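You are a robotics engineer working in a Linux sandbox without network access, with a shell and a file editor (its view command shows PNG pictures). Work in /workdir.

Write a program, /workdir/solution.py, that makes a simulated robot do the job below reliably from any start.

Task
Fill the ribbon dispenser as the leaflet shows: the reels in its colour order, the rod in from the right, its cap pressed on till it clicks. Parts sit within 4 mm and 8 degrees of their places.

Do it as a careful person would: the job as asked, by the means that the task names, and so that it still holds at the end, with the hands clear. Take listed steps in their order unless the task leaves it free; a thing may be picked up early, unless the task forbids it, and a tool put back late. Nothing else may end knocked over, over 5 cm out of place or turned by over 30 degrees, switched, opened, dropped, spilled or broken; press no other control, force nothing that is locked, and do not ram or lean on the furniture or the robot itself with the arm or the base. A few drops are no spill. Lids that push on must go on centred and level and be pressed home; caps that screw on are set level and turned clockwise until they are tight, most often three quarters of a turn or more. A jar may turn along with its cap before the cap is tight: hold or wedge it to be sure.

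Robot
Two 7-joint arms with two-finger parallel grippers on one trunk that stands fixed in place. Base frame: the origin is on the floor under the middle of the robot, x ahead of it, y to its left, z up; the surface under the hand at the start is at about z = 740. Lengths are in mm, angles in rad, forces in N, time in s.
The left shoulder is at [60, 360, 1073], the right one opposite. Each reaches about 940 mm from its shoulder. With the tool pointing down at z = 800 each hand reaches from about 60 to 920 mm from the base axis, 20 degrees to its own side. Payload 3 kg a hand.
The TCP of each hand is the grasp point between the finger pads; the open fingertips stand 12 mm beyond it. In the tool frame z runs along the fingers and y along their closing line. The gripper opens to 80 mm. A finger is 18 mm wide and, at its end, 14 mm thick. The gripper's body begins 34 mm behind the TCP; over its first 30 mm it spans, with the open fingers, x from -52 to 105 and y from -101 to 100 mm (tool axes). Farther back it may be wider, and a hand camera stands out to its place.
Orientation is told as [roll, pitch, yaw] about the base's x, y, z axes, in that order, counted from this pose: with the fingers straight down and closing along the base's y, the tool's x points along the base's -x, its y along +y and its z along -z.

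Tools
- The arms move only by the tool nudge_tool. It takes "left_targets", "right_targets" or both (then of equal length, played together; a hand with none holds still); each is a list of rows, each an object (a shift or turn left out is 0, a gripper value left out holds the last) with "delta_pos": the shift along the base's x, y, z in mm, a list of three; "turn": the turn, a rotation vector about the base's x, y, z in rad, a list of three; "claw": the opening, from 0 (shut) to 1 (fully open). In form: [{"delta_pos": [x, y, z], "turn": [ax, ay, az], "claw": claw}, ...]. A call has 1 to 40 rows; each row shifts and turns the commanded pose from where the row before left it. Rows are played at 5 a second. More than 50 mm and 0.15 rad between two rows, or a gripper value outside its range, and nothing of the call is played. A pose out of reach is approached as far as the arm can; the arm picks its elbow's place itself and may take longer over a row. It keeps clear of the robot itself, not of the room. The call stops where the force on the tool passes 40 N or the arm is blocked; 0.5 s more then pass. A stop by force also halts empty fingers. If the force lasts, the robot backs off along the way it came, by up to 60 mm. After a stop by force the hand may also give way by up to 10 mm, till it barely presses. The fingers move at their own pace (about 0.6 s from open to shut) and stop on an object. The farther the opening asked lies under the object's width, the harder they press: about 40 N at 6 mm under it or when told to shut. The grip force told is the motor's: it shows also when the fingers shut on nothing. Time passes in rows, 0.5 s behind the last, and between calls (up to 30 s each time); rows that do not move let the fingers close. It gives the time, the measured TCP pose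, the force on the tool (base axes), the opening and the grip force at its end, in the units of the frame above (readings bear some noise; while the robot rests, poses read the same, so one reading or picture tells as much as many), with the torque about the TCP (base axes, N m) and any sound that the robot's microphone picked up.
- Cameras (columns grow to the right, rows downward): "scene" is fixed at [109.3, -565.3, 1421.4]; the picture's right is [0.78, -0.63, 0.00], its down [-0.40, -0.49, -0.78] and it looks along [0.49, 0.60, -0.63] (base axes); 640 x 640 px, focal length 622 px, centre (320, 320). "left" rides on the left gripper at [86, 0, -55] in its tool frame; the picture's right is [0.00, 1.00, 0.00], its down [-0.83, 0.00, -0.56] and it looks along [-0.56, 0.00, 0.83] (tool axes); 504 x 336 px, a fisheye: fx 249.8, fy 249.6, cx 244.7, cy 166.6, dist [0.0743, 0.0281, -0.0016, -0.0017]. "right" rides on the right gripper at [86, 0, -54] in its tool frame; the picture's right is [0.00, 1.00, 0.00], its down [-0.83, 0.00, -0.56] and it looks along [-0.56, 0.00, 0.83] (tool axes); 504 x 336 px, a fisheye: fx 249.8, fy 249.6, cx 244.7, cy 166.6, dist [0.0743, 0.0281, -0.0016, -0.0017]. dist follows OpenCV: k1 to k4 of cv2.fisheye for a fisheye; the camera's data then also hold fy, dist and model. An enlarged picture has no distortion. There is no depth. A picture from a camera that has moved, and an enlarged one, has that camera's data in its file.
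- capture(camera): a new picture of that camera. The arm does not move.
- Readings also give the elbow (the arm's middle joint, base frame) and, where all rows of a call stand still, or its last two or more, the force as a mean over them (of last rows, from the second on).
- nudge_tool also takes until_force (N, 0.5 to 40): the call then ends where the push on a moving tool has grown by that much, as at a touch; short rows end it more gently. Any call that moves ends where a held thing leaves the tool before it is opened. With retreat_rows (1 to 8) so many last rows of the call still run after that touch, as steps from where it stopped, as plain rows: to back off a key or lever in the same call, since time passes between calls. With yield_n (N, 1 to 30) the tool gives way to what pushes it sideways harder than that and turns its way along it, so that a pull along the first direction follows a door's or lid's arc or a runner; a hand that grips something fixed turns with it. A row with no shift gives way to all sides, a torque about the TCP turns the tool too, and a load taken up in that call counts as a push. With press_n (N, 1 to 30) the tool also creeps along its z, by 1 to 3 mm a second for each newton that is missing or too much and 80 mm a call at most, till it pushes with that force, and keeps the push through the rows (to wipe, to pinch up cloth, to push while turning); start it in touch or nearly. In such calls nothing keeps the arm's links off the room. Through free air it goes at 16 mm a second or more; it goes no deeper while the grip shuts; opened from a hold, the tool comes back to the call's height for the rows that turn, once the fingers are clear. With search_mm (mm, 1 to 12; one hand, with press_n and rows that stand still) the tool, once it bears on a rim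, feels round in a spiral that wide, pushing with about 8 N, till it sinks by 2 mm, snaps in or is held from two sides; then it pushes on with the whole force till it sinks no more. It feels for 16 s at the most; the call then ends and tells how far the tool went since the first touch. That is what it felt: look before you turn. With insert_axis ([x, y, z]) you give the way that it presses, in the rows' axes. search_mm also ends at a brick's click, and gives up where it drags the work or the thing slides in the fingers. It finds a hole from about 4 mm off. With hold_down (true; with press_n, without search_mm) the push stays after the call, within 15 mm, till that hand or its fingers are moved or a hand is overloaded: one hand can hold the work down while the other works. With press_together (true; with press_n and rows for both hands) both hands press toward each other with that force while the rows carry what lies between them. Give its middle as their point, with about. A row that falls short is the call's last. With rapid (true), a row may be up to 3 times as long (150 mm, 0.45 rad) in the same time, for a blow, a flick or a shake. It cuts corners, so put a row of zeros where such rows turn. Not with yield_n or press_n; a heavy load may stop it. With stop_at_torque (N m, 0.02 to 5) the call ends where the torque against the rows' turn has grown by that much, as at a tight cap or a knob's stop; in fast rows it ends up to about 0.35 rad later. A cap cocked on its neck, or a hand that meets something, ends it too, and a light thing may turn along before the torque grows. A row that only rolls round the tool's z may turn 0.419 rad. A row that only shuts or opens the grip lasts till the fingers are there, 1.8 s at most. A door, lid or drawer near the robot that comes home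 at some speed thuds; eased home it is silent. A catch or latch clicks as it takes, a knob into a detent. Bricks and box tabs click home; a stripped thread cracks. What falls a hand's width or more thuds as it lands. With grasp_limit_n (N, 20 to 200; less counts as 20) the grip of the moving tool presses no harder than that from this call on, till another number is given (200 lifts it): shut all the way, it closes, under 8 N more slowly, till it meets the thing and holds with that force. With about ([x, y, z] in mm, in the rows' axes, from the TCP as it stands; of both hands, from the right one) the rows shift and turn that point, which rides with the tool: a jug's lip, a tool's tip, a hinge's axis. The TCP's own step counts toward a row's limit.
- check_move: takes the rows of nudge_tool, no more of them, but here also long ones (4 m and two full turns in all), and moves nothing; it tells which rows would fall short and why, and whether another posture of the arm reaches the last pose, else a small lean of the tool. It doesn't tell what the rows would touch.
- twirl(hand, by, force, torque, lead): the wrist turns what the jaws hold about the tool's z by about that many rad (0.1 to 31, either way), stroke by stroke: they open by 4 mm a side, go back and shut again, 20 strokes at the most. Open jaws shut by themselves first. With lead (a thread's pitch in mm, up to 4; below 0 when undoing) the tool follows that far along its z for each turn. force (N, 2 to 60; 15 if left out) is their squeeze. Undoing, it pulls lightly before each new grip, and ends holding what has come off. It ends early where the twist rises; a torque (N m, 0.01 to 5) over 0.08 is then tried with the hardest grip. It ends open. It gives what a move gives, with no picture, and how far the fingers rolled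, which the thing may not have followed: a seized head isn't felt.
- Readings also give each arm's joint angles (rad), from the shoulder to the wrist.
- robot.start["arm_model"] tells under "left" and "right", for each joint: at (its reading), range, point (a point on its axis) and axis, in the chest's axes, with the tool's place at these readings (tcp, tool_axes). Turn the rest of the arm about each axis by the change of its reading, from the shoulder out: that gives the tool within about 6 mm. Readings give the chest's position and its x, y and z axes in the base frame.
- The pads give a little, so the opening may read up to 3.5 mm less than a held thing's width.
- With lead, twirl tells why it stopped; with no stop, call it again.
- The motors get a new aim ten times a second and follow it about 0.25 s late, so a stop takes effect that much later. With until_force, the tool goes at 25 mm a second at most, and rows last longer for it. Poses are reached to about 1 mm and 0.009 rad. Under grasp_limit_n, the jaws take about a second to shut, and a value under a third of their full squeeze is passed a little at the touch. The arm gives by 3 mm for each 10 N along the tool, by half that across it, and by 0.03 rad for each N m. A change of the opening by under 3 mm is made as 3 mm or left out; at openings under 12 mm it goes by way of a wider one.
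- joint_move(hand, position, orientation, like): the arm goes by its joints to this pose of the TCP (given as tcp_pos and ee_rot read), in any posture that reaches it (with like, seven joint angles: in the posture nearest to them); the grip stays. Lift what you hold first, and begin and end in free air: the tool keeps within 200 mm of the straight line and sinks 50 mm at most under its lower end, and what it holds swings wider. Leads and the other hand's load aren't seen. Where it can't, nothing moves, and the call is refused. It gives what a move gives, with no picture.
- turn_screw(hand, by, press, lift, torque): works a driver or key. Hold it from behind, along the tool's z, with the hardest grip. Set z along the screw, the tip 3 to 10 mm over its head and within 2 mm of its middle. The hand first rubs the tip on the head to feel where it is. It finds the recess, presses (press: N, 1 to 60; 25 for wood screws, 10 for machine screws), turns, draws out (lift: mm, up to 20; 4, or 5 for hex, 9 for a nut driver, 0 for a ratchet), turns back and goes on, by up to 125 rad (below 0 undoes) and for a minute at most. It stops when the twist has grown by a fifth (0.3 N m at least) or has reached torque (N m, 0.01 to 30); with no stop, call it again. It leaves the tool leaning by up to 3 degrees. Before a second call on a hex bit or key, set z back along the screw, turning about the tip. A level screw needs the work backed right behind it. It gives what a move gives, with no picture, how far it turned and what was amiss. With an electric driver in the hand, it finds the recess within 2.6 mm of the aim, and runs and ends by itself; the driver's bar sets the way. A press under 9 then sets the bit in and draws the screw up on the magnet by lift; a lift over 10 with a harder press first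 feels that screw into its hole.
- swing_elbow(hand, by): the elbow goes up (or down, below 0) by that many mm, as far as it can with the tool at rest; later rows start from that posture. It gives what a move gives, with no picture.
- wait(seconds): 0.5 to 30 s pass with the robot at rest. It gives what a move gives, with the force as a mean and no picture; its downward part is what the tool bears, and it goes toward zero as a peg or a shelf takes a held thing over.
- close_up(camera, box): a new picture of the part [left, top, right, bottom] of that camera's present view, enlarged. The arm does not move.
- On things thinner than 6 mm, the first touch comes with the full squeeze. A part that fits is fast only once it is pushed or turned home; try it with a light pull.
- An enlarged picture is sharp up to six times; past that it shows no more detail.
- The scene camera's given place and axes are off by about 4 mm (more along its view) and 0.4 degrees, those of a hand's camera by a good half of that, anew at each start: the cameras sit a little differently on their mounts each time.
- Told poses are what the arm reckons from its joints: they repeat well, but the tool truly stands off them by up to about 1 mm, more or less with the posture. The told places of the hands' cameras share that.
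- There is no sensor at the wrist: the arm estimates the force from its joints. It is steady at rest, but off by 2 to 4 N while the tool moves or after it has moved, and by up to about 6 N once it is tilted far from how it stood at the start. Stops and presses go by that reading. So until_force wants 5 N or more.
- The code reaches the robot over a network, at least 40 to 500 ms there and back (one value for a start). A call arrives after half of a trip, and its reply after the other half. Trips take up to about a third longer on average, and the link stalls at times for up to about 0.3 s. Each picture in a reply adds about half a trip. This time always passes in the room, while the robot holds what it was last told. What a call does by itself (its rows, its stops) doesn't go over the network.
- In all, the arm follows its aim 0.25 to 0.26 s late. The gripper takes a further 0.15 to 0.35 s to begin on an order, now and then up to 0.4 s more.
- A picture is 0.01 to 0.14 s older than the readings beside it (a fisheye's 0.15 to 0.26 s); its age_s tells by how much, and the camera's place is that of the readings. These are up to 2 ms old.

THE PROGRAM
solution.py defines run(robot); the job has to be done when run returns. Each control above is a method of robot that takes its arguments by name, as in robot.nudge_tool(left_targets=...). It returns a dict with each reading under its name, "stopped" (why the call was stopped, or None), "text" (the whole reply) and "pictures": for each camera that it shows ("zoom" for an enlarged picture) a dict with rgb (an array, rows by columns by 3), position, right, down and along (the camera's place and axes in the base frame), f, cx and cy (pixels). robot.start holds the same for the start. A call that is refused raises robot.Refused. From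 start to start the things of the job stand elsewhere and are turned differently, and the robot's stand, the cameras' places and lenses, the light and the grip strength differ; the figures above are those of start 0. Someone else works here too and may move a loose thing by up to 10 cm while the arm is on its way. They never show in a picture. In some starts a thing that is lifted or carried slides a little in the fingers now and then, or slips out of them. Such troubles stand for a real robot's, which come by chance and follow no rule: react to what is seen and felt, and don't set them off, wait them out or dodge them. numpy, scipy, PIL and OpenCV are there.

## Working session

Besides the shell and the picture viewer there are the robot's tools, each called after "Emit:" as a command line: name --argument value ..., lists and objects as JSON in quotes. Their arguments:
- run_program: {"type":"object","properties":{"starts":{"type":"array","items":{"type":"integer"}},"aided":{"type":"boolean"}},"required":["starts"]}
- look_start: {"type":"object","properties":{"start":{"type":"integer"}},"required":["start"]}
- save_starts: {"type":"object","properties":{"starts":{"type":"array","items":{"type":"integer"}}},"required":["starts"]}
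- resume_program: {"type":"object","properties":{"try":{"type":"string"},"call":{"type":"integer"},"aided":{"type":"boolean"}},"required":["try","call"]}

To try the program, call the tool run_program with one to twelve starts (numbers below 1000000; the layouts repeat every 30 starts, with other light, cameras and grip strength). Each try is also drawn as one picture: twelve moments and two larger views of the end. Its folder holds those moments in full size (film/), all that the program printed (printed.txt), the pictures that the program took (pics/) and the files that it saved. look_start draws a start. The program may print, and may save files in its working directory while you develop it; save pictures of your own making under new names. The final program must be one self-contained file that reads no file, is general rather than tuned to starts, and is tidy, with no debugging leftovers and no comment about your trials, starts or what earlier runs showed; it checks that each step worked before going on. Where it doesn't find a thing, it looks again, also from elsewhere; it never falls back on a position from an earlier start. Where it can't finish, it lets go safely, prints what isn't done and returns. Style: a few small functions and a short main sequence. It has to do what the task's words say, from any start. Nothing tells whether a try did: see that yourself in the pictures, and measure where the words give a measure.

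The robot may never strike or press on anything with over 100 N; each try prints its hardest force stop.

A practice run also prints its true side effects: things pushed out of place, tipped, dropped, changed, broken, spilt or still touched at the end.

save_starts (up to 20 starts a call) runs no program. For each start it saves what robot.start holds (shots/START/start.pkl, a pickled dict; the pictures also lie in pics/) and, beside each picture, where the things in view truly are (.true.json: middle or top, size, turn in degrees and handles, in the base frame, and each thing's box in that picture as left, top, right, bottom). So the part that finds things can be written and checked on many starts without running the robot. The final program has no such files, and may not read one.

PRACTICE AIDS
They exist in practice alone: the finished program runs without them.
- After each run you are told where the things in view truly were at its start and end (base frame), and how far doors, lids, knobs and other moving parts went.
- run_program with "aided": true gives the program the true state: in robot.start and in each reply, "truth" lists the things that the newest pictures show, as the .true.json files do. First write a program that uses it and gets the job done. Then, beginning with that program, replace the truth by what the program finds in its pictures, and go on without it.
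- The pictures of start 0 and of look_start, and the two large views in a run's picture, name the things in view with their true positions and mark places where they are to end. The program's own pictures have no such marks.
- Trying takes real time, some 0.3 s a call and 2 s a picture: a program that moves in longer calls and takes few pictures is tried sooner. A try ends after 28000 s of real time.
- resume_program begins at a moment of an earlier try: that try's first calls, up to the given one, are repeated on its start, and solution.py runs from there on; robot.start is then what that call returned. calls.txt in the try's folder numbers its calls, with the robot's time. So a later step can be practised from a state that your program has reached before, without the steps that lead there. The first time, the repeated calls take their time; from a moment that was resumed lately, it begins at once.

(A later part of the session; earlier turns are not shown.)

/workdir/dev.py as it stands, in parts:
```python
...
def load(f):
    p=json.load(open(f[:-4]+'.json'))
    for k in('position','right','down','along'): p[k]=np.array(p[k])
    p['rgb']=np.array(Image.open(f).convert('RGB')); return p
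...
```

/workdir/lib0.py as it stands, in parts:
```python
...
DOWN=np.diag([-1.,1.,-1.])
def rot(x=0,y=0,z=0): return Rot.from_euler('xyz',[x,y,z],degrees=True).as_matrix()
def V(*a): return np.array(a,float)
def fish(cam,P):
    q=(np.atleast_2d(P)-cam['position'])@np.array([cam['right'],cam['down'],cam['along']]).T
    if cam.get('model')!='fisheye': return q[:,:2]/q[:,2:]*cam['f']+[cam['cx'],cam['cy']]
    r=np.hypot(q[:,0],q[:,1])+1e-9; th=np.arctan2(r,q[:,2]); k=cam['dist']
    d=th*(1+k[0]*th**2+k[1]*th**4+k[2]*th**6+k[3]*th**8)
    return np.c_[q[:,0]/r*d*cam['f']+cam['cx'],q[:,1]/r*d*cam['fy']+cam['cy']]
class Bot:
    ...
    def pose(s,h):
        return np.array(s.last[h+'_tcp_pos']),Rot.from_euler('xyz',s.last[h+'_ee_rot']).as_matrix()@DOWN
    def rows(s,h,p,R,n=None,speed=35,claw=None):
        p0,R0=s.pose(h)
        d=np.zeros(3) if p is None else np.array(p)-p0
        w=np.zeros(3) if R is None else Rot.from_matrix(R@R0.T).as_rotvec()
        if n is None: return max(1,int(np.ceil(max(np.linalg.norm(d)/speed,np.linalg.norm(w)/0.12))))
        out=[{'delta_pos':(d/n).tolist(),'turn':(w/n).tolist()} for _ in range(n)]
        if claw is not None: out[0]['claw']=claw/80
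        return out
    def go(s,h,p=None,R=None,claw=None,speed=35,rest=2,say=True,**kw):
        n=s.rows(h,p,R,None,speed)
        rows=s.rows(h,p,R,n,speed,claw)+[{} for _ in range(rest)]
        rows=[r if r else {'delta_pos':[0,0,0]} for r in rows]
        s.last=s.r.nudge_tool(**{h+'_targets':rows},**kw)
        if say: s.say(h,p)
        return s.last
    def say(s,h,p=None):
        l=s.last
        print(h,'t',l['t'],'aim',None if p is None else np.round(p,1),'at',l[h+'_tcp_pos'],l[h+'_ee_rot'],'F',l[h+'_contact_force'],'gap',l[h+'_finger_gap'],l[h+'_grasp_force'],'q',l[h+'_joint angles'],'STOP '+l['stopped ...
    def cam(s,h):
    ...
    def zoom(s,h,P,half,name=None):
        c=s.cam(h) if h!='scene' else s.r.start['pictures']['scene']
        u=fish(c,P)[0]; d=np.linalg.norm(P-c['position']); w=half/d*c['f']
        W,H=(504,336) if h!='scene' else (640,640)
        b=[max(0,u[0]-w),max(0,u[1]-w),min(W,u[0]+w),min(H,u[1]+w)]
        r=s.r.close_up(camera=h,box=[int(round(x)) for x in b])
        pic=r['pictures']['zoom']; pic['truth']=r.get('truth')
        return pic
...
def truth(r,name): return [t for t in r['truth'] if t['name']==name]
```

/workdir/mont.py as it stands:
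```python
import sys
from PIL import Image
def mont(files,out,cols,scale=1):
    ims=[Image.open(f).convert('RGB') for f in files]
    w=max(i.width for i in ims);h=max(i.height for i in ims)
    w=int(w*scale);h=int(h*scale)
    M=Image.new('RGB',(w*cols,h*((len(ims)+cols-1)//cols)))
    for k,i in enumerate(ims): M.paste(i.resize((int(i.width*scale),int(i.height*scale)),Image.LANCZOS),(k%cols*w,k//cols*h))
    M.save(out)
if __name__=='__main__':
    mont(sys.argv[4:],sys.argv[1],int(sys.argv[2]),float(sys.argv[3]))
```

View /workdir/v/m.png

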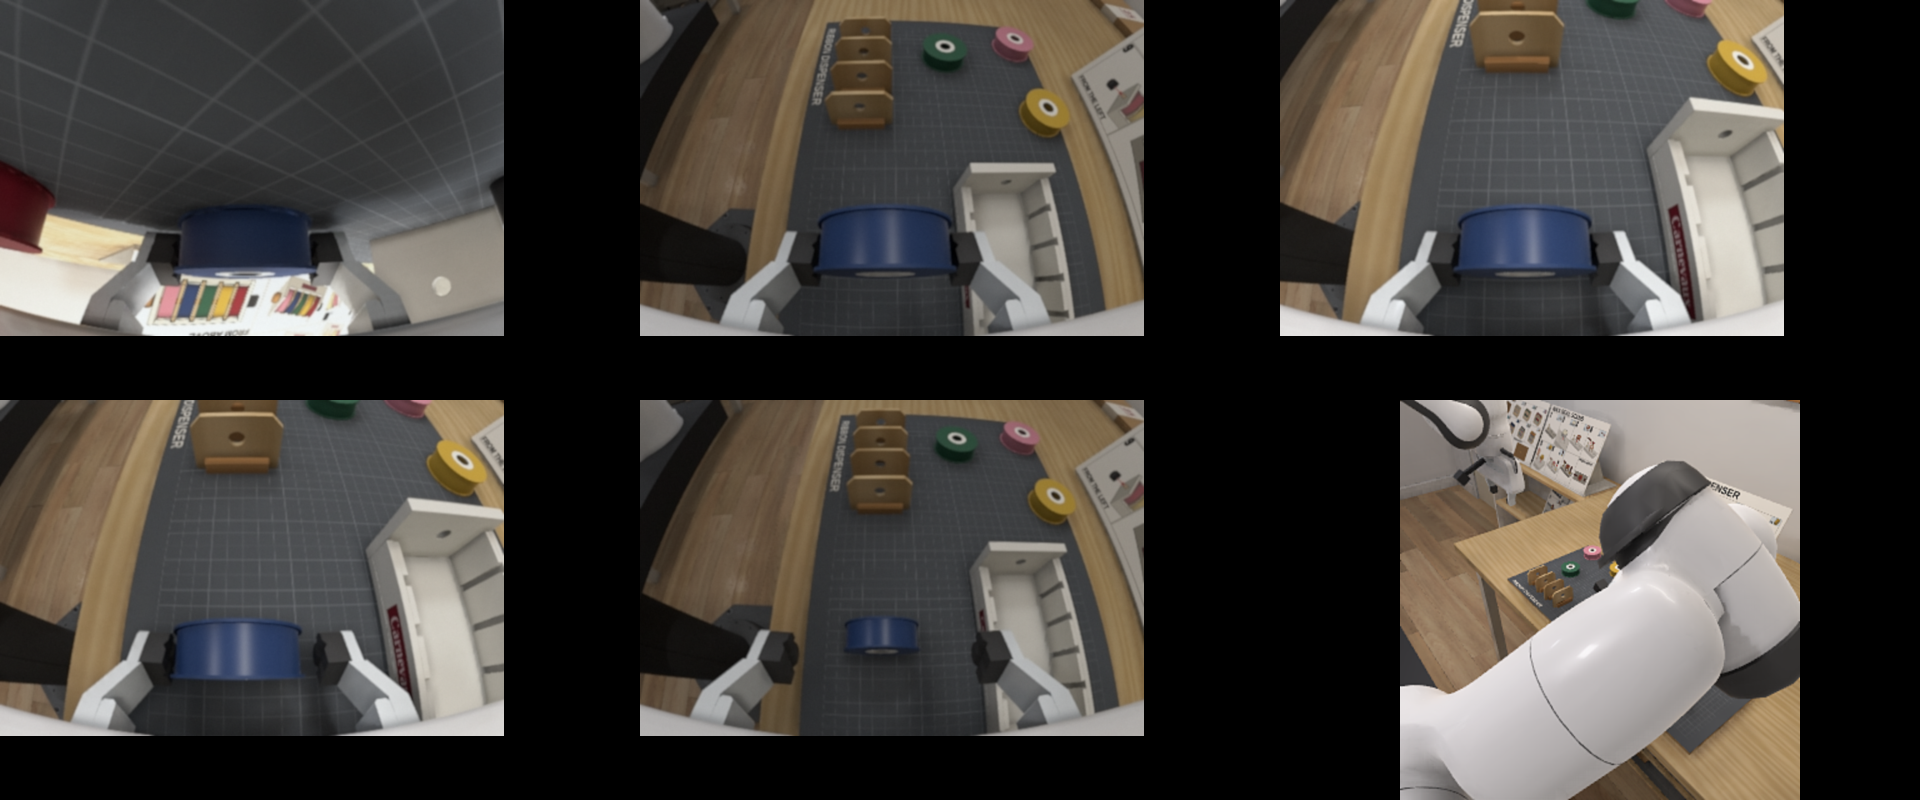

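```bash
cd /workdir; python3 - <<'E'
s=open('lib0.py').read()
s=s.replace("""        out=[{'delta_pos':(d/n).tolist(),'turn':(w/n).tolist()} for _ in range(n)]
""","""        e0=Rot.from_matrix(R0@DOWN).as_euler('xyz'); e1=e0 if R is None else Rot.from_matrix(R@DOWN).as_euler('xyz')
        Rs=Rot.from_euler('xyz',np.linspace(e0,e1,n+1))
        out=[{'delta_pos':(d/n).tolist(),'turn':(Rs[i+1]*Rs[i].inv()).as_rotvec().tolist()} for i in range(n)]
""").replace("/0.12)","/0.10)")
s=s.replace("""    def say(s,h,p=None):""","""    def fine(s,h,p,R):
        s.go(h,p,R,say=False)
        for i in range(3):
            if np.linalg.norm(s.pose(h)[0]-p)<.3: break
            s.go(h,p,R,say=False)
        s.say(h,p)
    def say(s,h,p=None):""")
s=s.replace("'STOP '+l['stopped'] if l['stopped'] else '', ","").replace("[x for x in l['text']","[x[:70] for x in l['text']")
open('lib0.py','w').write(s)
E
cat > e1.py <<'E'
def tr(b,*names):
    r=b.r.capture(camera='scene')
    for name in names: print(name,[(t['centre'],t['yaw'],t['tilt']) for t in truth(r,name)])
PARK={'left':V(450,400,950),'right':V(450,-400,950)}
def run(robot):
    b=Bot(robot); B=V(660,-25,748)
    b.go('right',PARK['right'],DOWN); h='left'
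    for k in range(4):
        P=V(535,129+42*k,795-4); Q=B+V(0,41.2-27.5*k,53-4)
        b.go(h,P+V(0,0,40),DOWN,claw=20,say=False); b.fine(h,P,DOWN); b.go(h,claw=0,rest=4)
        b.go(h,P+V(0,0,70),say=False); b.fine(h,Q+V(0,0,52),DOWN)
        if k in(0,3): b.zoom(h,b.pose(h)[0]+V(-15,0,-15),40); robot.capture(camera=h)
        b.go(h,Q-V(0,0,3),speed=2.5,until_force=8)
        b.go(h,claw=14,rest=3,say=False); b.go(h,Q+V(0,0,60),say=False)
    tr(b,'divider','ribbon dispenser')
    reels=[('right',V(741,-283,748),0,V(650,-260,748)),('left',V(745,142,748),0,V(640,100,748)),('left',V(635,235,748),-30,V(640,130,748)),('right',V(713,-182,748),30,V(650,-230,748)),('left',V(742,267,748),0,V(640,130,748))]
    for k,(h,P,yaw,S) in enumerate(reels):
        o='left' if h=='right' else 'right'; sg=1 if h=='left' else -1
        if np.linalg.norm(b.pose(o)[0]-PARK[o])>5: b.go(o,PARK[o],DOWN,say=False)
        R=rot(y=-28,z=yaw)@DOWN; P=P+rot(z=yaw)@V(-1,0,16.5)
        b.go(h,P+V(0,0,90),R,claw=76,say=False); b.go(h,P,R,speed=15,say=False); b.go(h,claw=0,rest=4)
        b.go(h,P+V(0,0,70),say=False)
        R=rot(y=60,z=90*sg)@DOWN
        b.go(h,S+V(0,0,90),R,say=False); b.fine(h,S+V(0,0,40),R)
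        if k in(0,1): b.zoom(h,b.pose(h)[0],40)
        b.go(h,S+V(0,0,25),R,speed=1.5,until_force=6)
        b.go(h,claw=62,rest=3,say=False); b.go(h,claw=76,rest=1,say=False); b.go(h,S+V(0,20*sg,100),say=False)
        b.go(h,S+V(0,0,130),DOWN,claw=36,say=False)
        r=robot.capture(camera=h); t=min(truth(r,'ribbon reel'),key=lambda t:np.linalg.norm(t['centre']-S)); print(t)
        P=V(*t['centre'])+V(0,0,28)
        b.fine(h,P,DOWN); b.go(h,claw=0,rest=4); b.go(h,P+V(0,0,75),say=False)
        Q=B+V(0,55-27.5*k,62)
        b.fine(h,Q+V(0,0,60),DOWN)
        if k in(0,3): b.zoom(h,b.pose(h)[0]+V(0,0,-25),45)
        b.go(h,Q+V(0,0,14),speed=3,until_force=8)
        b.go(h,claw=28,rest=3); b.go(h,Q+V(0,0,80),say=False)
    tr(b,'ribbon reel','ribbon dispenser')
    b.go('left',PARK['left'],DOWN,say=False)
E
cat lib0.py e1.py > solution.py
```

```text
(no output)
```

Emit:
run_program --starts '[0]' --aided true

```text
start 0: the program ran to its end; ended at 382 s after 201 calls; force stops 0; side effects: none; picture: runs/009_start0/film.png
truly, at the start (base frame, mm): divider middle [535.0, 255.0, 771.0], turned -90.0 degrees; divider middle [535.0, 213.0, 771.0], turned -90.0 degrees; divider middle [535.0, 171.0, 771.0], turned -90.0 degrees; divider middle [535.0, 129.0, 771.0], turned -90.0 degrees; ribbon reel middle [741.0, -283.0, 758.0], turned 152.0 degrees; ribbon reel middle [745.0, 142.0, 758.0], turned 136.0 degrees; ribbon reel middle [635.0, 235.0, 758.0], turned -90.0 degrees; ribbon reel middle [713.0, -182.0, 758.0], turned -3.0 degrees; ribbon reel middle [742.0, 267.0, 758.0], turned -56.0 degrees; wooden rod middle [535.0, -223.0, 764.0], turned -85.0 degrees; end cap middle [615.0, -134.0, 757.0], turned 65.0 degrees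; ribbon dispenser middle [660.0, -25.0, 775.0], turned -90.0 degrees; ribbon dispenser board middle [620.0, -25.0, 752.0], turned -90.0 degrees; ribbon dispenser leaflet middle [935.0, 20.0, 873.0], turned -89.0 degrees
truly, at the end (base frame, mm): divider middle [660.0, -67.0, 777.0], turned -90.0 degrees; divider middle [660.0, -40.0, 777.0], turned -90.0 degrees; divider middle [660.0, -12.0, 777.0], turned -90.0 degrees; divider middle [659.0, 16.0, 777.0], turned -90.0 degrees; ribbon reel middle [659.0, 29.0, 782.0], turned 0.0 degrees; ribbon reel middle [658.0, 2.0, 782.0], turned 180.0 degrees; ribbon reel middle [661.0, -25.0, 782.0], turned 0.0 degrees; ribbon reel middle [661.0, -54.0, 782.0], turned -180.0 degrees; ribbon reel middle [661.0, -80.0, 782.0], turned 0.0 degrees; wooden rod middle [535.0, -223.0, 764.0], turned -86.0 degrees; end cap middle [615.0, -134.0, 757.0], turned 65.0 degrees
 gap 35.8 0.1 q [0.459, 0.595, -0.23, 1.997, 0.241, 0.574, 0.063] []
right t 306.3 aim None at [649.1, -224.9, 803.9] [0.002, -0.002, 0.001] F [0.2, 1.1, -0.3] gap 19.5 39.9 q [0.459, 0.595, -0.23, 1.997, 0.241, 0.574, 0.063] []
right t 313.5 aim [660.  -52.5 870. ] at [659.5, -52.6, 870.2] [-0.003, -0.002, 0.002] F [-0.9, 1.4, 0.1] gap 19.5 40.3 q [0.67, 0.634, -0.222, 1.709, 0.175, 0.82, 0.368] []
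right t 317.8 aim [660.  -52.5 824. ] at [660.3, -52.7, 823.5] [-0.003, -0.002, 0.002] F [-1.7, 1.4, -0.6] gap 19.5 39.6 q [0.654, 0.717, -0.202, 1.698, 0.19, 0.745, 0.358] []
right t 319.6 aim None at [660.3, -52.7, 823.6] [-0.003, -0.002, 0.002] F [-1.7, 1.3, -0.3] gap 28.5 0.0 q [0.654, 0.717, -0.202, 1.698, 0.19, 0.745, 0.358] []
left t 331.6 aim None at [741.8, 266.6, 764.6] [-0.002, -0.491, -0.001] F [1.3, 0.2, 0.8] gap 55.0 40.0 q [0.251, 0.827, -0.124, 1.916, -0.075, -0.082, 0.262] []
left t 343.1 aim [640. 130. 788.] at [640.4, 129.9, 787.8] [-0.009, 1.052, 1.562] F [1.0, -0.7, 3.5] gap 55.0 40.2 q [-0.028, 0.766, 0.215, 1.878, 1.314, 0.937, 0.614] []
left t 345.9 aim [640. 130. 773.] at [640.6, 129.9, 776.6] [-0.005, 1.042, 1.564] F [3.2, -1.3, 5.4] gap 55.0 39.5 q [-0.023, 0.791, 0.211, 1.862, 1.312, 0.923, 0.609] ['stopped in row 11 (left hand): the force on the tool changed by as muc']
{'name': 'ribbon reel', 'centre': [640.0, 124.0, 776.0], 'size': [56.0, 56.0, 20.0], 'yaw': -2.0, 'tilt': 90, 'foot_top_z': [737.0, 815.0]}
left t 360.6 aim [640. 124. 804.] at [639.4, 123.7, 804.3] [0.007, 0.001, 0.0] F [1.2, 0.2, 0.4] gap 36.0 0.1 q [0.374, 0.628, 0.016, 1.909, -0.024, 0.609, 0.405] []
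left t 362.6 aim None at [639.4, 123.7, 804.3] [0.007, 0.001, 0.0] F [1.2, 0.4, 0.5] gap 19.5 39.8 q [0.374, 0.628, 0.016, 1.909, -0.024, 0.609, 0.405] []
left t 370.1 aim [660. -80. 870.] at [660.7, -79.6, 870.5] [0.0, 0.0, -0.003] F [0.1, -0.8, -0.3] gap 19.5 40.2 q [0.59, 0.845, 0.058, 1.314, -0.052, 0.984, 0.653] []
left t 374.3 aim [660. -80. 824.] at [660.2, -79.6, 823.7] [0.0, 0.0, -0.005] F [0.1, -0.2, 1.9] gap 19.5 40.3 q [0.592, 0.92, 0.054, 1.307, -0.056, 0.915, 0.654] []
left t 376.1 aim None at [660.2, -79.6, 823.7] [0.0, 0.0, -0.005] F [0.1, -0.2, 2.1] gap 28.5 0.1 q [0.592, 0.92, 0.054, 1.307, -0.056, 0.915, 0.654] []
ribbon reel [([659.0, 29.0, 782.0], 0.0, 90), ([658.0, 2.0, 782.0], 180.0, 90), ([661.0, -25.0, 782.0], 0.0, 90), ([661.0, -54.0, 782.0], -180.0, 90), ([661.0, -80.0, 782.0], 0.0, 90)]
ribbon dispenser [([660.0, -26.0, 775.0], -90.0, 0)]
```

```bash
cd /workdir; grep -n "stopped" runs/009_start0/printed.txt | cut -c1-130; F=($(ls runs/009_start0/pics/*zoom.png)); echo ${F[@]##*/}; python3 mont.py v/m.png 3 1 ${F[@]}
cat > e1.py <<'E'
def tr(b,*names):
    r=b.r.capture(camera='scene')
    for name in names: print(name,[(t['centre'],t['yaw'],t['tilt']) for t in truth(r,name)])
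PARK={'left':V(450,400,950),'right':V(450,-400,950)}
def run(robot):
    b=Bot(robot); B=V(660,-25.7,748); h='right'
    R=rot(y=45,z=-90)@DOWN
    H=V(535.5,-223-81.5,764); off=V(0,-3,1)
    b.go(h,H+V(0,0,100),R,claw=40,say=False); b.fine(h,H+off,R); b.zoom(h,H+V(0,50,0),90); b.go(h,claw=0,rest=4)
    b.go(h,H+V(0,0,60),speed=15,say=False); robot.capture(camera=h)
    Q=B+V(0,-84,34)+off
    b.go(h,Q+V(0,-175,40),say=False); b.fine(h,Q+V(0,-170,0),R); b.zoom(h,Q+V(0,-120,0),90)
    b.go('left',B+V(-90,-60,100),rot(y=-15)@DOWN); b.zoom('left',B+V(0,-85,34),70); tr(b,'wooden rod')
    for d in(-130,-90,-50,-10,3):
        b.go(h,Q+V(0,d,0),speed=3,until_force=10)
    tr(b,'wooden rod','ribbon dispenser')
    b.go(h,claw=40,rest=3);b.go(h,Q+V(0,-40,60)); b.go(h,PARK[h],DOWN,say=False)
    h='left'; P=V(615,-134,748); R=rot(y=-29,z=-20)@DOWN
    b.go(h,P+V(0,0,120),R,claw=40,say=False); b.fine(h,P+V(-1,0,16.5),R); b.zoom(h,P+V(0,0,10),30); b.go(h,claw=0,rest=4)
    b.go(h,P+V(0,0,100),say=False)
    R=rot(y=61,z=90)@DOWN
    C=B+V(0,75+12+16.5,34)
    b.go(h,C+V(0,30,100),R); b.fine(h,C+V(0,8,0),R); b.zoom(h,C+V(0,-15,0),35); robot.capture(camera=h); tr(b,'end cap','wooden rod')
    R=rot(y=45,z=-90)@DOWN
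    b.go('right',Q+V(0,-40,60),R,say=False); b.fine('right',Q,R); b.go('right',claw=0,rest=4)
    b.go(h,C+V(0,-14,0),speed=1,until_force=12);b.say('right'); tr(b,'end cap','wooden rod','ribbon dispenser')
    for i in range(6):
        b.last=robot.nudge_tool(left_targets=[{'delta_pos':[0,-.5,0]}]*3+[{'delta_pos':[0,0,0]}]*2,right_targets=[{'delta_pos':[0,.5,0]}]*3+[{'delta_pos':[0,0,0]}]*2)
        b.say('left');b.say('right'); tr(b,'end cap','wooden rod')
        if b.last['stopped'] or 'click' in b.last['text']: break
    print(b.last['text'],b.last.keys())
    b.zoom(h,C+V(0,-15,0),35)
    b.go('left',claw=40,rest=3);b.go('right',claw=40,rest=3)
    b.go('left',C+V(0,40,80));b.go('right',Q+V(0,-40,80));b.zoom(h,C+V(0,-15,0),35)
    tr(b,'end cap','wooden rod','ribbon dispenser')
E
cat lib0.py e1.py > solution.py
```

```text
5:left t 21.6 aim [660.   16.2 794. ] at [659.8, 16.4, 797.4] [-0.004, 0.0, 0.005] F [-1.7, -1.1, 1.5] gap 3.5 39.6 q [0.363, 0.81
13:left t 73.0 aim [660.  -38.8 794. ] at [660.1, -38.8, 798.0] [-0.007, 0.004, -0.002] F [0.3, -0.5, 1.6] gap 3.5 39.7 q [0.447, 
22:right t 125.8 aim [ 650. -260.  773.] at [651.3, -260.2, 777.9] [0.005, 1.046, -1.562] F [-3.5, 1.6, 2.3] gap 55.0 40.8 q [-0.1
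31:left t 181.6 aim [640. 100. 773.] at [640.1, 100.0, 777.9] [0.0, 1.049, 1.576] F [0.8, -0.5, 4.9] gap 55.2 40.3 q [-0.129, 0.83
40:left t 234.4 aim [640. 130. 773.] at [640.6, 130.2, 777.2] [0.004, 1.047, 1.576] F [1.5, -1.2, 6.3] gap 55.0 39.9 q [-0.129, 0.
49:right t 289.4 aim [ 650. -230.  773.] at [650.0, -230.5, 778.2] [0.007, 1.052, -1.565] F [-4.0, 3.7, 2.0] gap 54.8 40.4 q [0.08
58:left t 345.9 aim [640. 130. 773.] at [640.6, 129.9, 776.6] [-0.005, 1.042, 1.564] F [3.2, -1.3, 5.4] gap 55.0 39.5 q [-0.023, 0
012_zoom.png 064_zoom.png 083_zoom.png 104_zoom.png 118_zoom.png 199_zoom.png
```

View /workdir/v/m.png

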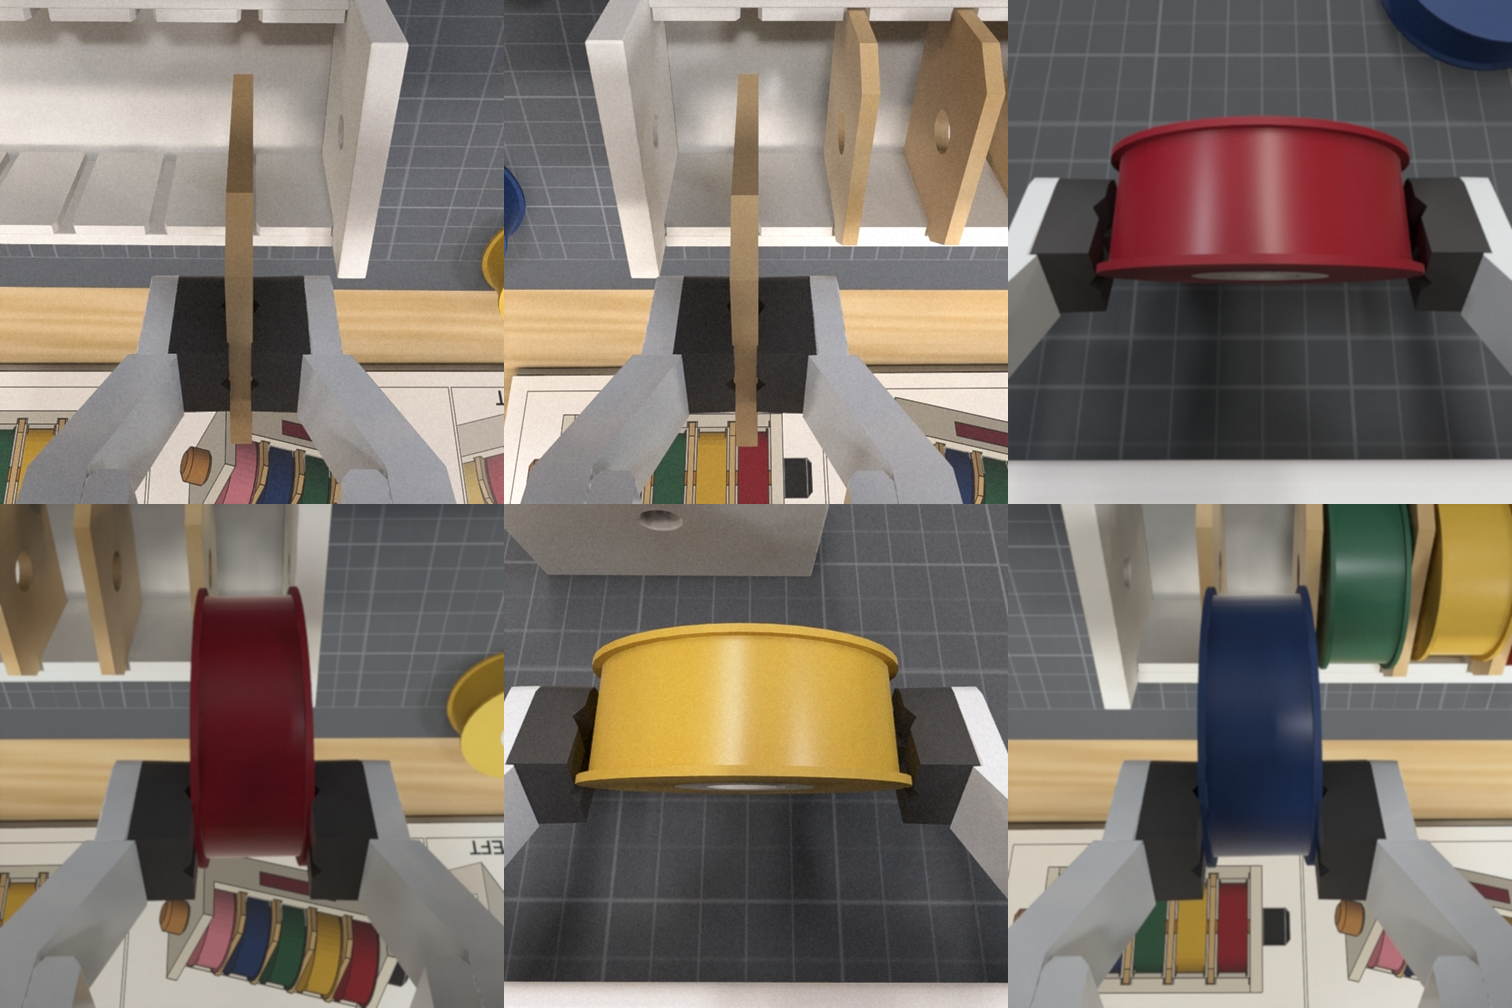

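Emit:
resume_program --try "runs/009_start0" --call 201 --aided true

```text
start 0: the program ran to its end; ended at 483 s after 64 calls; force stops 1, the hardest at 40 N; side effects: none; picture: runs/010_start0/film.png
truly, at the start (base frame, mm): divider middle [535.0, 255.0, 771.0], turned -90.0 degrees; divider middle [535.0, 213.0, 771.0], turned -90.0 degrees; divider middle [535.0, 171.0, 771.0], turned -90.0 degrees; divider middle [535.0, 129.0, 771.0], turned -90.0 degrees; ribbon reel middle [741.0, -283.0, 758.0], turned 152.0 degrees; ribbon reel middle [745.0, 142.0, 758.0], turned 136.0 degrees; ribbon reel middle [635.0, 235.0, 758.0], turned -90.0 degrees; ribbon reel middle [713.0, -182.0, 758.0], turned -3.0 degrees; ribbon reel middle [742.0, 267.0, 758.0], turned -56.0 degrees; wooden rod middle [535.0, -223.0, 764.0], turned -85.0 degrees; end cap middle [615.0, -134.0, 757.0], turned 65.0 degrees; ribbon dispenser middle [660.0, -25.0, 775.0], turned -90.0 degrees; ribbon dispenser board middle [620.0, -25.0, 752.0], turned -90.0 degrees; ribbon dispenser leaflet middle [935.0, 20.0, 873.0], turned -89.0 degrees
truly, at the end (base frame, mm): divider middle [657.0, -54.0, 777.0], turned -90.0 degrees; divider middle [656.0, -26.0, 777.0], turned -90.0 degrees; divider middle [657.0, 1.0, 777.0], turned -90.0 degrees; divider middle [657.0, 29.0, 777.0], turned -90.0 degrees; ribbon reel middle [655.0, 43.0, 782.0], turned 0.0 degrees; ribbon reel middle [655.0, 13.0, 782.0], turned 180.0 degrees; ribbon reel middle [655.0, -13.0, 782.0], turned 1.0 degrees; ribbon reel middle [657.0, -42.0, 782.0], turned -180.0 degrees; ribbon reel middle [655.0, -69.0, 782.0], turned 0.0 degrees; wooden rod middle [657.0, -16.0, 781.0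], turned 76.0 degrees; end cap middle [657.0, 72.0, 781.0], turned -180.0 degrees; ribbon dispenser middle [657.0, -12.0, 775.0], turned -90.0 degrees; ribbon dispenser board middle [620.0, -25.0, 752.0], turned -90.0 degrees; ribbon dispenser leaflet middle [935.0, 20.0, 873.0], turned -89.0 degrees
.0, 90)]
wooden rod [([663.0, -28.0, 781.0], 1.0, 90)]
t: 475.1
left_tcp_pos: [662.4, 67.6, 782.6]
left_ee_rot: [0.002, 1.059, 1.581]
left_contact_force: [1.9, 21.9, 4.7]
left_mean force: [1.59, 21.14, 4.81]
left_moment: [0.5, 0.16, -0.25]
left_finger_gap: 21.2
left_grasp_force: 39.8
left_joint angles: [-0.098, 0.895, 0.429, 1.749, 1.213, 0.77, 0.717]
left_elbow: [354.9, 354.9, 1212.2]
right_tcp_pos: [662.6, -117.0, 783.1]
right_ee_rot: [-0.002, 0.775, -1.579]
right_contact_force: [-4.7, -20.2, 0.8]
right_mean force: [-4.89, -20.2, 0.86]
right_moment: [-0.51, -0.14, -0.41]
right_finger_gap: 20.8
right_grasp_force: 40.0
right_joint angles: [0.482, 0.771, -0.264, 1.801, 1.382, 0.932, 0.798]
right_elbow: [316.0, -250.0, 1244.0]
left joints allow a turn about the tool's z of: [5.411, -1.396]
right joints allow a turn about the tool's z of: [1.222, -5.76]
chest position: [0.3, 0.1, 1073.1]
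chest axes: [[1.0, 0.0, 0.0], [0.0, 1.0, 0.0], [0.0, 0.0, 1.0]]
stops so far: 1, the hardest at 40 N dict_keys(['stopped', 'text', 't', 'left_tcp_pos', 'left_ee_rot', 'left_contact_force', 'left_mean force', 'left_moment', 'left_finger_gap', 'left_grasp_force', 'left_joint angles', 'left_elbow', 'right_tcp_pos', 'right_ee_rot', 'right_contact_force', 'right_mean force', 'right_moment', 'right_finger_gap', 'right_grasp_force', 'right_joint angles', 'right_elbow', "left joints allow a turn about the tool's z of", "right joints allow a turn about the tool's z of", 'chest position', 'chest axes', 'stops so far', 'truth', 'pictures'])
left t 477.2 aim None at [662.4, 65.8, 782.7] [-0.003, 1.068, 1.574] F [1.9, 17.8, 5.1] gap 40.0 0.0 q [-0.101, 0.899, 0.433, 1.747, 1.216, 0.773, 0.71] ['stops so far: 1, the hardest at 40 N']
right t 479.0 aim None at [663.3, -114.5, 784.0] [-0.002, 0.782, -1.576] F [-3.6, -15.9, 0.9] gap 39.5 0.1 q [0.482, 0.773, -0.262, 1.796, 1.382, 0.935, 0.798] ['stops so far: 1, the hardest at 40 N']
left t 480.6 aim [660.  117.8 862. ] at [657.4, 107.0, 861.2] [0.0, 1.072, 1.569] F [2.1, -0.9, 4.1] gap 40.2 0.1 q [-0.183, 0.684, 0.429, 1.883, 1.185, 0.874, 0.78] ['stops so far: 1, the hardest at 40 N']
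right t 482.2 aim [ 660.  -152.7  863. ] at [659.6, -152.8, 862.6] [-0.005, 0.789, -1.571] F [-4.8, 2.3, 0.4] gap 39.8 0.1 q [0.459, 0.585, -0.314, 1.902, 1.262, 1.012, 0.862] ['stops so far: 1, the hardest at 40 N']
end cap [([657.0, 72.0, 781.0], -180.0, 90)]
wooden rod [([657.0, -16.0, 781.0], 76.0, 90)]
ribbon dispenser [([657.0, -12.0, 775.0], -90.0, 0)]
```

```bash
cd /workdir; sed -e 's/ q \[[^]]*\]//' runs/010_start0/printed.txt | head -62| cut -c1-200; F=($(ls runs/010_start0/pics/*zoom.png)); echo ${F[@]##*/}; python3 mont.py v/m.png 4 0.8 ${F[@]}
```

```text
right t 391.6 aim [ 535.5 -307.5  765. ] at [535.7, -307.5, 765.1] [-0.002, 0.785, -1.574] F [-4.1, 2.6, 1.2] gap 40.5 0.1 []
right t 393.7 aim None at [535.8, -307.5, 765.1] [-0.002, 0.786, -1.566] F [-4.3, 2.7, 1.1] gap 20.8 40.0 []
right t 402.4 aim [ 660.  -282.7  783. ] at [660.5, -282.9, 782.9] [0.005, 0.784, -1.562] F [-2.9, 2.1, 0.8] gap 20.8 39.8 []
left t 406.8 aim [570.  -85.7 848. ] at [570.4, -86.3, 848.4] [-0.002, -0.257, 0.004] F [0.1, 1.4, 0.6] gap 28.5 0.1 []
wooden rod [([660.0, -198.0, 782.0], 171.0, 90)]
right t 410.9 aim [ 660.  -242.7  783. ] at [660.7, -242.0, 783.2] [0.005, 0.784, -1.562] F [-1.8, 2.0, 1.6] gap 20.8 39.4 []
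right t 414.7 aim [ 660.  -202.7  783. ] at [659.4, -203.1, 783.2] [0.005, 0.784, -1.562] F [-2.9, 1.6, -0.2] gap 20.8 40.2 []
right t 418.5 aim [ 660.  -162.7  783. ] at [659.1, -162.3, 783.4] [0.005, 0.784, -1.562] F [-3.3, 2.4, -0.9] gap 20.8 39.8 []
right t 422.3 aim [ 660.  -122.7  783. ] at [660.6, -123.5, 782.7] [0.005, 0.784, -1.562] F [-1.6, 0.4, 1.3] gap 20.8 40.0 []
right t 424.3 aim [ 660.  -109.7  783. ] at [660.6, -110.2, 783.1] [0.002, 0.791, -1.557] F [-1.3, 1.6, -1.4] gap 20.8 40.0 []
wooden rod [([659.0, -26.0, 782.0], 178.0, 90)]
ribbon dispenser [([659.0, -20.0, 775.0], -89.0, 0)]
right t 426.1 aim None at [660.1, -110.1, 783.0] [-0.002, 0.787, -1.557] F [-1.5, 1.5, -2.1] gap 39.8 0.1 []
right t 427.0 aim [ 660.  -152.7  843. ] at [659.9, -117.2, 791.7] [-0.004, 0.794, -1.555] F [-3.0, 2.2, 0.9] gap 39.8 0.2 ['stops so far: 1, the hardest at 40 N', 'stopped in row 2 (right hand): the 
left t 438.8 aim [ 614.  -134.   764.5] at [614.4, -133.9, 765.1] [0.002, -0.508, -0.342] F [0.9, 0.9, 7.1] gap 40.5 0.2 ['stops so far: 1, the hardest at 40 N']
left t 441.4 aim None at [614.3, -133.9, 765.0] [0.001, -0.508, -0.347] F [-0.3, 0.2, 6.9] gap 21.2 39.5 ['stops so far: 1, the hardest at 40 N']
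left t 448.8 aim [660.  107.8 882. ] at [660.5, 108.1, 881.1] [0.005, 1.063, 1.574] F [1.5, -2.2, 3.9] gap 21.2 40.0 ['stops so far: 1, the hardest at 40 N']
left t 450.4 aim [660.   85.8 782. ] at [660.0, 86.0, 782.1] [0.003, 1.067, 1.574] F [2.0, -1.0, 2.9] gap 21.2 39.9 ['stops so far: 1, the hardest at 40 N']
end cap [([660.0, 78.0, 781.0], -180.0, 90)]
wooden rod [([663.0, -22.0, 781.0], -74.0, 90)]
right t 457.0 aim [ 660.  -112.7  783. ] at [660.1, -112.8, 783.2] [-0.007, 0.789, -1.58] F [-3.9, 2.0, 0.2] gap 39.8 0.0 ['stops so far: 1, the hardest at 40 N']
right t 459.0 aim None at [660.2, -112.8, 783.2] [-0.007, 0.789, -1.571] F [-3.7, 1.3, 0.7] gap 20.5 39.7 ['stops so far: 1, the hardest at 40 N']
left t 464.6 aim [660.   63.8 782. ] at [660.8, 69.1, 782.5] [0.003, 1.063, 1.578] F [2.5, 9.9, 3.5] gap 21.2 39.6 ['stops so far: 1, the hardest at 40 N']
right t 464.6 aim None at [660.8, -118.2, 783.2] [-0.005, 0.784, -1.578] F [-4.5, -8.3, 0.8] gap 20.5 40.4 ['stops so far: 1, the hardest at 40 N']
end cap [([661.0, 61.0, 781.0], -180.0, 90)]
wooden rod [([661.0, -27.0, 782.0], 2.0, 90)]
ribbon dispenser [([661.0, -23.0, 775.0], -90.0, 0)]
left t 466.3 aim None at [661.2, 68.3, 782.4] [0.004, 1.063, 1.576] F [1.9, 11.8, 3.6] gap 21.2 39.8 ['heard: snap', 'stops so far: 1, the hardest at 40 N']
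right t 466.3 aim None at [661.6, -117.9, 783.5] [-0.005, 0.782, -1.574] F [-4.8, -10.0, 0.4] gap 20.5 40.3 ['heard: snap', 'stops so far: 1, the hardest at 40 N']
end cap [([661.0, 60.0, 781.0], -180.0, 90)]
wooden rod [([661.0, -27.0, 782.0], 2.0, 90)]
left t 468.1 aim None at [661.6, 68.3, 782.4] [0.004, 1.063, 1.578] F [1.4, 12.9, 4.3] gap 21.2 40.7 ['stops so far: 1, the hardest at 40 N']
right t 468.1 aim None at [662.0, -117.8, 783.4] [-0.004, 0.782, -1.572] F [-4.8, -12.3, 0.2] gap 20.5 40.1 ['stops so far: 1, the hardest at 40 N']
end cap [([662.0, 60.0, 781.0], -180.0, 90)]
wooden rod [([662.0, -27.0, 782.0], 1.0, 90)]
left t 469.9 aim None at [662.1, 68.0, 782.5] [0.004, 1.061, 1.576] F [1.2, 16.1, 4.5] gap 21.2 40.0 ['stops so far: 1, the hardest at 40 N']
right t 469.9 aim None at [662.0, -118.0, 783.2] [-0.003, 0.778, -1.574] F [-4.8, -15.5, 0.3] gap 20.5 39.6 ['stops so far: 1, the hardest at 40 N']
end cap [([662.0, 60.0, 781.0], -180.0, 90)]
wooden rod [([662.0, -28.0, 781.0], 0.0, 90)]
left t 471.6 aim None at [662.1, 68.2, 782.5] [0.002, 1.061, 1.577] F [1.2, 17.6, 4.6] gap 21.2 39.8 ['stops so far: 1, the hardest at 40 N']
right t 471.6 aim None at [662.1, -117.6, 783.1] [-0.003, 0.777, -1.574] F [-5.3, -17.8, 0.3] gap 20.5 40.2 ['stops so far: 1, the hardest at 40 N']
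end cap [([662.0, 60.0, 781.0], -180.0, 90)]
wooden rod [([662.0, -27.0, 781.0], 0.0, 90)]
left t 473.4 aim None at [662.5, 67.9, 782.5] [0.002, 1.059, 1.577] F [1.1, 18.7, 5.0] gap 21.2 40.0 ['stops so far: 1, the hardest at 40 N']
right t 473.4 aim None at [662.0, -117.5, 782.8] [-0.003, 0.777, -1.576] F [-4.8, -17.8, 0.5] gap 20.5 39.9 ['stops so far: 1, the hardest at 40 N']
end cap [([662.0, 60.0, 781.0], -180.0, 90)]
wooden rod [([662.0, -28.0, 781.0], 0.0, 90)]
left t 475.1 aim None at [662.4, 67.6, 782.6] [0.002, 1.059, 1.581] F [1.9, 21.9, 4.7] gap 21.2 39.8 ['stops so far: 1, the hardest at 40 N']
right t 475.1 aim None at [662.6, -117.0, 783.1] [-0.002, 0.775, -1.579] F [-4.7, -20.2, 0.8] gap 20.8 40.0 ['stops so far: 1, the hardest at 40 N']
end cap [([663.0, 60.0, 781.0], -180.0, 90)]
wooden rod [([663.0, -28.0, 781.0], 1.0, 90)]
t: 475.1
left_tcp_pos: [662.4, 67.6, 782.6]
left_ee_rot: [0.002, 1.059, 1.581]
left_contact_force: [1.9, 21.9, 4.7]
left_mean force: [1.59, 21.14, 4.81]
left_moment: [0.5, 0.16, -0.25]
left_finger_gap: 21.2
left_grasp_force: 39.8
left_joint angles: [-0.098, 0.895, 0.429, 1.749, 1.213, 0.77, 0.717]
left_elbow: [354.9, 354.9, 1212.2]
right_tcp_pos: [662.6, -117.0, 783.1]
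245_zoom.png 255_zoom.png 257_zoom.png 273_zoom.png 279_zoom.png 299_zoom.png 304_zoom.png
```

View /workdir/v/m.png

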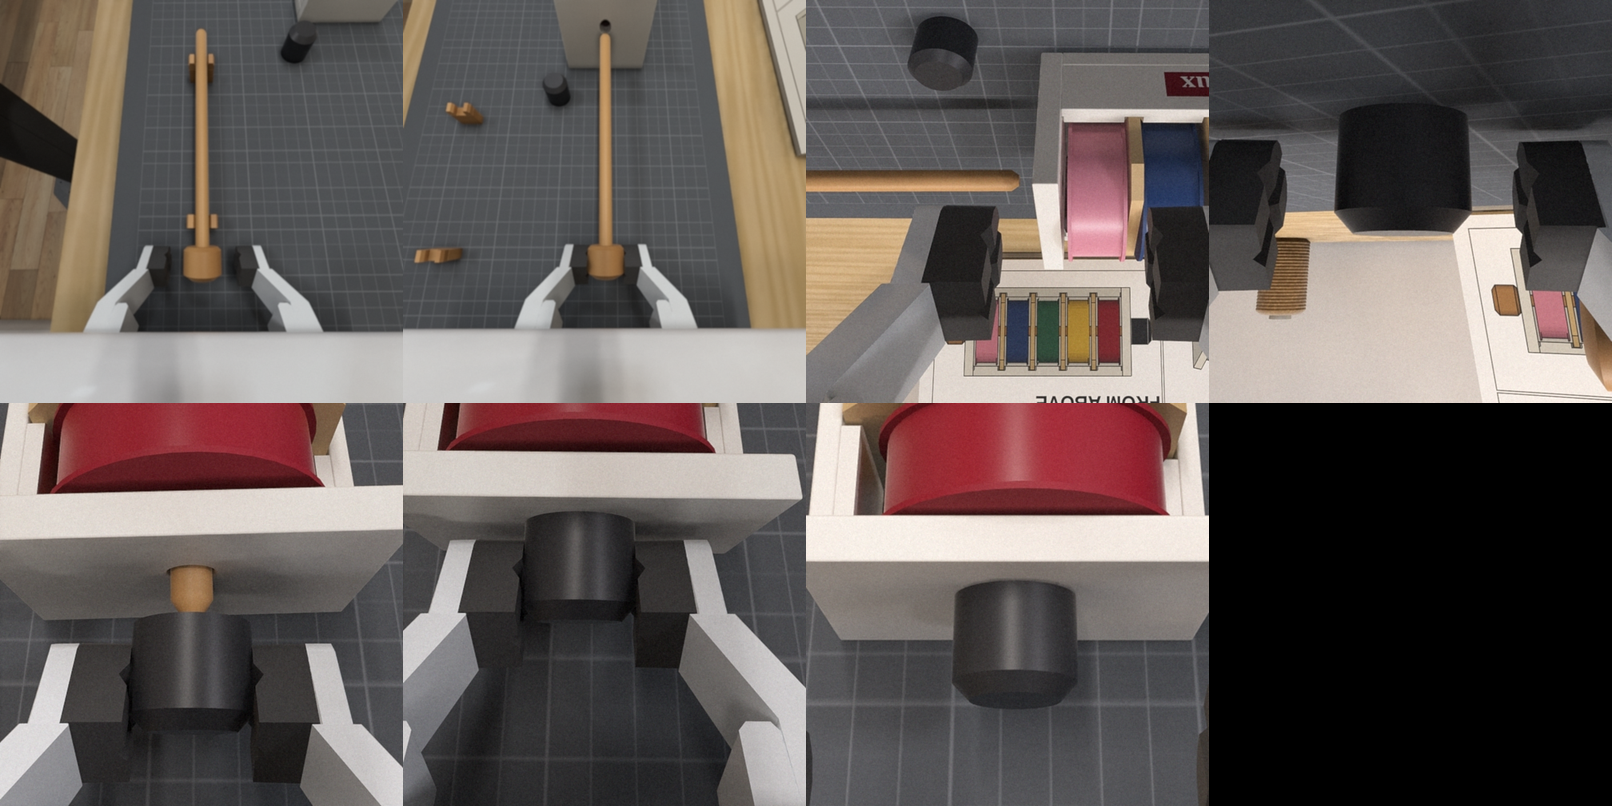

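```bash
cd /workdir; cat > c1.py <<'E'
from dev import *
import pickle
from lib0 import fish
np.set_printoptions(precision=2,suppress=True,linewidth=200)
def hsv(c): 
    return cv2.cvtColor(np.float32(c).reshape(1,1,3),cv2.COLOR_RGB2HSV)[0,0]
rows={}
for s in range(30):
    d=pickle.load(open(f'shots/{s}/start.pkl','rb'))
    T={}
    for c in ['scene','left','right']:
        for t in json.load(open(f'shots/{s}/pics/000_{c}.true.json'))['things']: T[(t['name'],tuple(t['centre']))]=t
    B=np.array([k[1] for k in T if k[0]=='ribbon dispenser'][0])
    for c in('left','right'):
        p=d['pictures'][c]; seen={(t['name'],tuple(t['centre'])) for t in json.load(open(f'shots/{s}/pics/000_{c}.true.json'))['things']}
        def col(P):
            u=fish(p,P); ok=(u[:,0]>0)&(u[:,0]<503)&(u[:,1]>0)&(u[:,1]<220)
            if ok.mean()<.4: return None
            u=u[ok].astype(int); return np.median(p['rgb'][u[:,1],u[:,0]],0)
        g=np.random.default_rng(0).uniform([-180,-340,-27],[100,340,-27],(3000,3))+B
        mat=col(g)
        if mat is None: continue
        w=mat/mat.mean()
        rows.setdefault('mat',[]).append(np.r_[mat])
        a=np.linspace(0,6.28,30); ring=np.c_[np.cos(a),np.sin(a),0*a]
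        reels=[k for k in T if k[0]=='ribbon reel']
        for n,k in zip(['red','yellow','green','blue','pink'],reels):
            if k in seen:
                v=col(np.array(k[1])+ring*20+[0,0,10])
                if v is not None: rows.setdefault(n,[]).append(hsv(v/mat))
        for n,P in(('box',B+np.c_[np.linspace(-30,30,9),np.full(9,71),np.full(9,27)]),('table',B+np.c_[np.full(19,125),np.linspace(-300,300,19),np.full(19,-35)])):
            v=col(P)
            if v is not None: rows.setdefault(n,[]).append(hsv(v/mat))
        for k in seen:
            if k[0]=='wooden rod':
                v=col(np.array(k[1])+np.c_[np.zeros(9),np.linspace(-86,-76,9),np.full(9,5)]); 
                if v is not None: rows.setdefault('rod',[]).append(hsv(v/mat))
            if k[0]=='end cap':
                v=col(np.array(k[1])+ring*4); 
                if v is not None: rows.setdefault('cap',[]).append(hsv(v/mat))
for n,r in rows.items():
    r=np.array(r)
    if n in('red','pink'): r[:,0]=(r[:,0]+180)%360-180
    print(n,len(r),*[np.percentile(r[:,i],[0,10,50,90,100]) for i in range(3)])
m=np.array(rows['mat']); print(np.percentile(m/m.mean(1)[:,None],[0,10,50,90,100],axis=0))
E
python3 c1.py; python3 mont.py v/m.png 5 0.6 shots/{1,3,4,5,9,12,14,15,16,19,21,23,26,27,28}/pics/000_right.png
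```

```text
mat 60 [ 62.   74.   95.  123.1 139. ] [ 63.   74.9  94.  115.  134. ] [ 63.   75.   93.5 114.1 129. ]
red 32 [-5.22 -4.87 -4.14 -3.45  3.68] [0.65 0.66 0.68 0.72 0.72] [1.36 1.52 1.67 1.76 1.83]
yellow 52 [41.1  42.02 43.84 49.49 61.78] [0.45 0.56 0.63 0.65 0.66] [1.92 2.15 2.42 2.58 2.73]
green 56 [ 88.66 137.32 140.92 143.45 149.4 ] [0.25 0.3  0.34 0.36 0.38] [1.11 1.15 1.22 1.32 1.45]
blue 45 [ 35.83 220.7  221.42 222.87 224.66] [0.11 0.41 0.46 0.48 0.5 ] [1.06 1.18 1.29 1.41 1.99]
pink 51 [-26.39 -16.64  -9.71  -6.5    0.  ] [0.14 0.24 0.31 0.34 0.36] [1.76 2.2  2.45 2.67 2.97]
box 56 [  0.    32.89  44.63 171.53 207.58] [0.01 0.03 0.06 0.11 0.16] [1.25 1.95 2.44 2.71 3.  ]
table 47 [33.56 35.29 36.54 38.84 46.76] [0.29 0.37 0.41 0.43 0.46] [1.87 2.01 2.15 2.28 2.32]
cap 45 [  0.6   11.66  35.68 339.96 352.77] [0.01 0.02 0.05 0.08 0.14] [0.31 0.44 0.62 1.04 1.12]
rod 21 [28.42 29.51 30.57 31.52 33.53] [0.51 0.52 0.54 0.55 0.57] [1.59 1.7  1.9  2.01 2.04]
[[0.93 0.95 0.84]
 [0.96 0.98 0.94]
 [1.02 0.99 1.  ]
 [1.06 1.   1.05]
 [1.21 1.02 1.07]]
```

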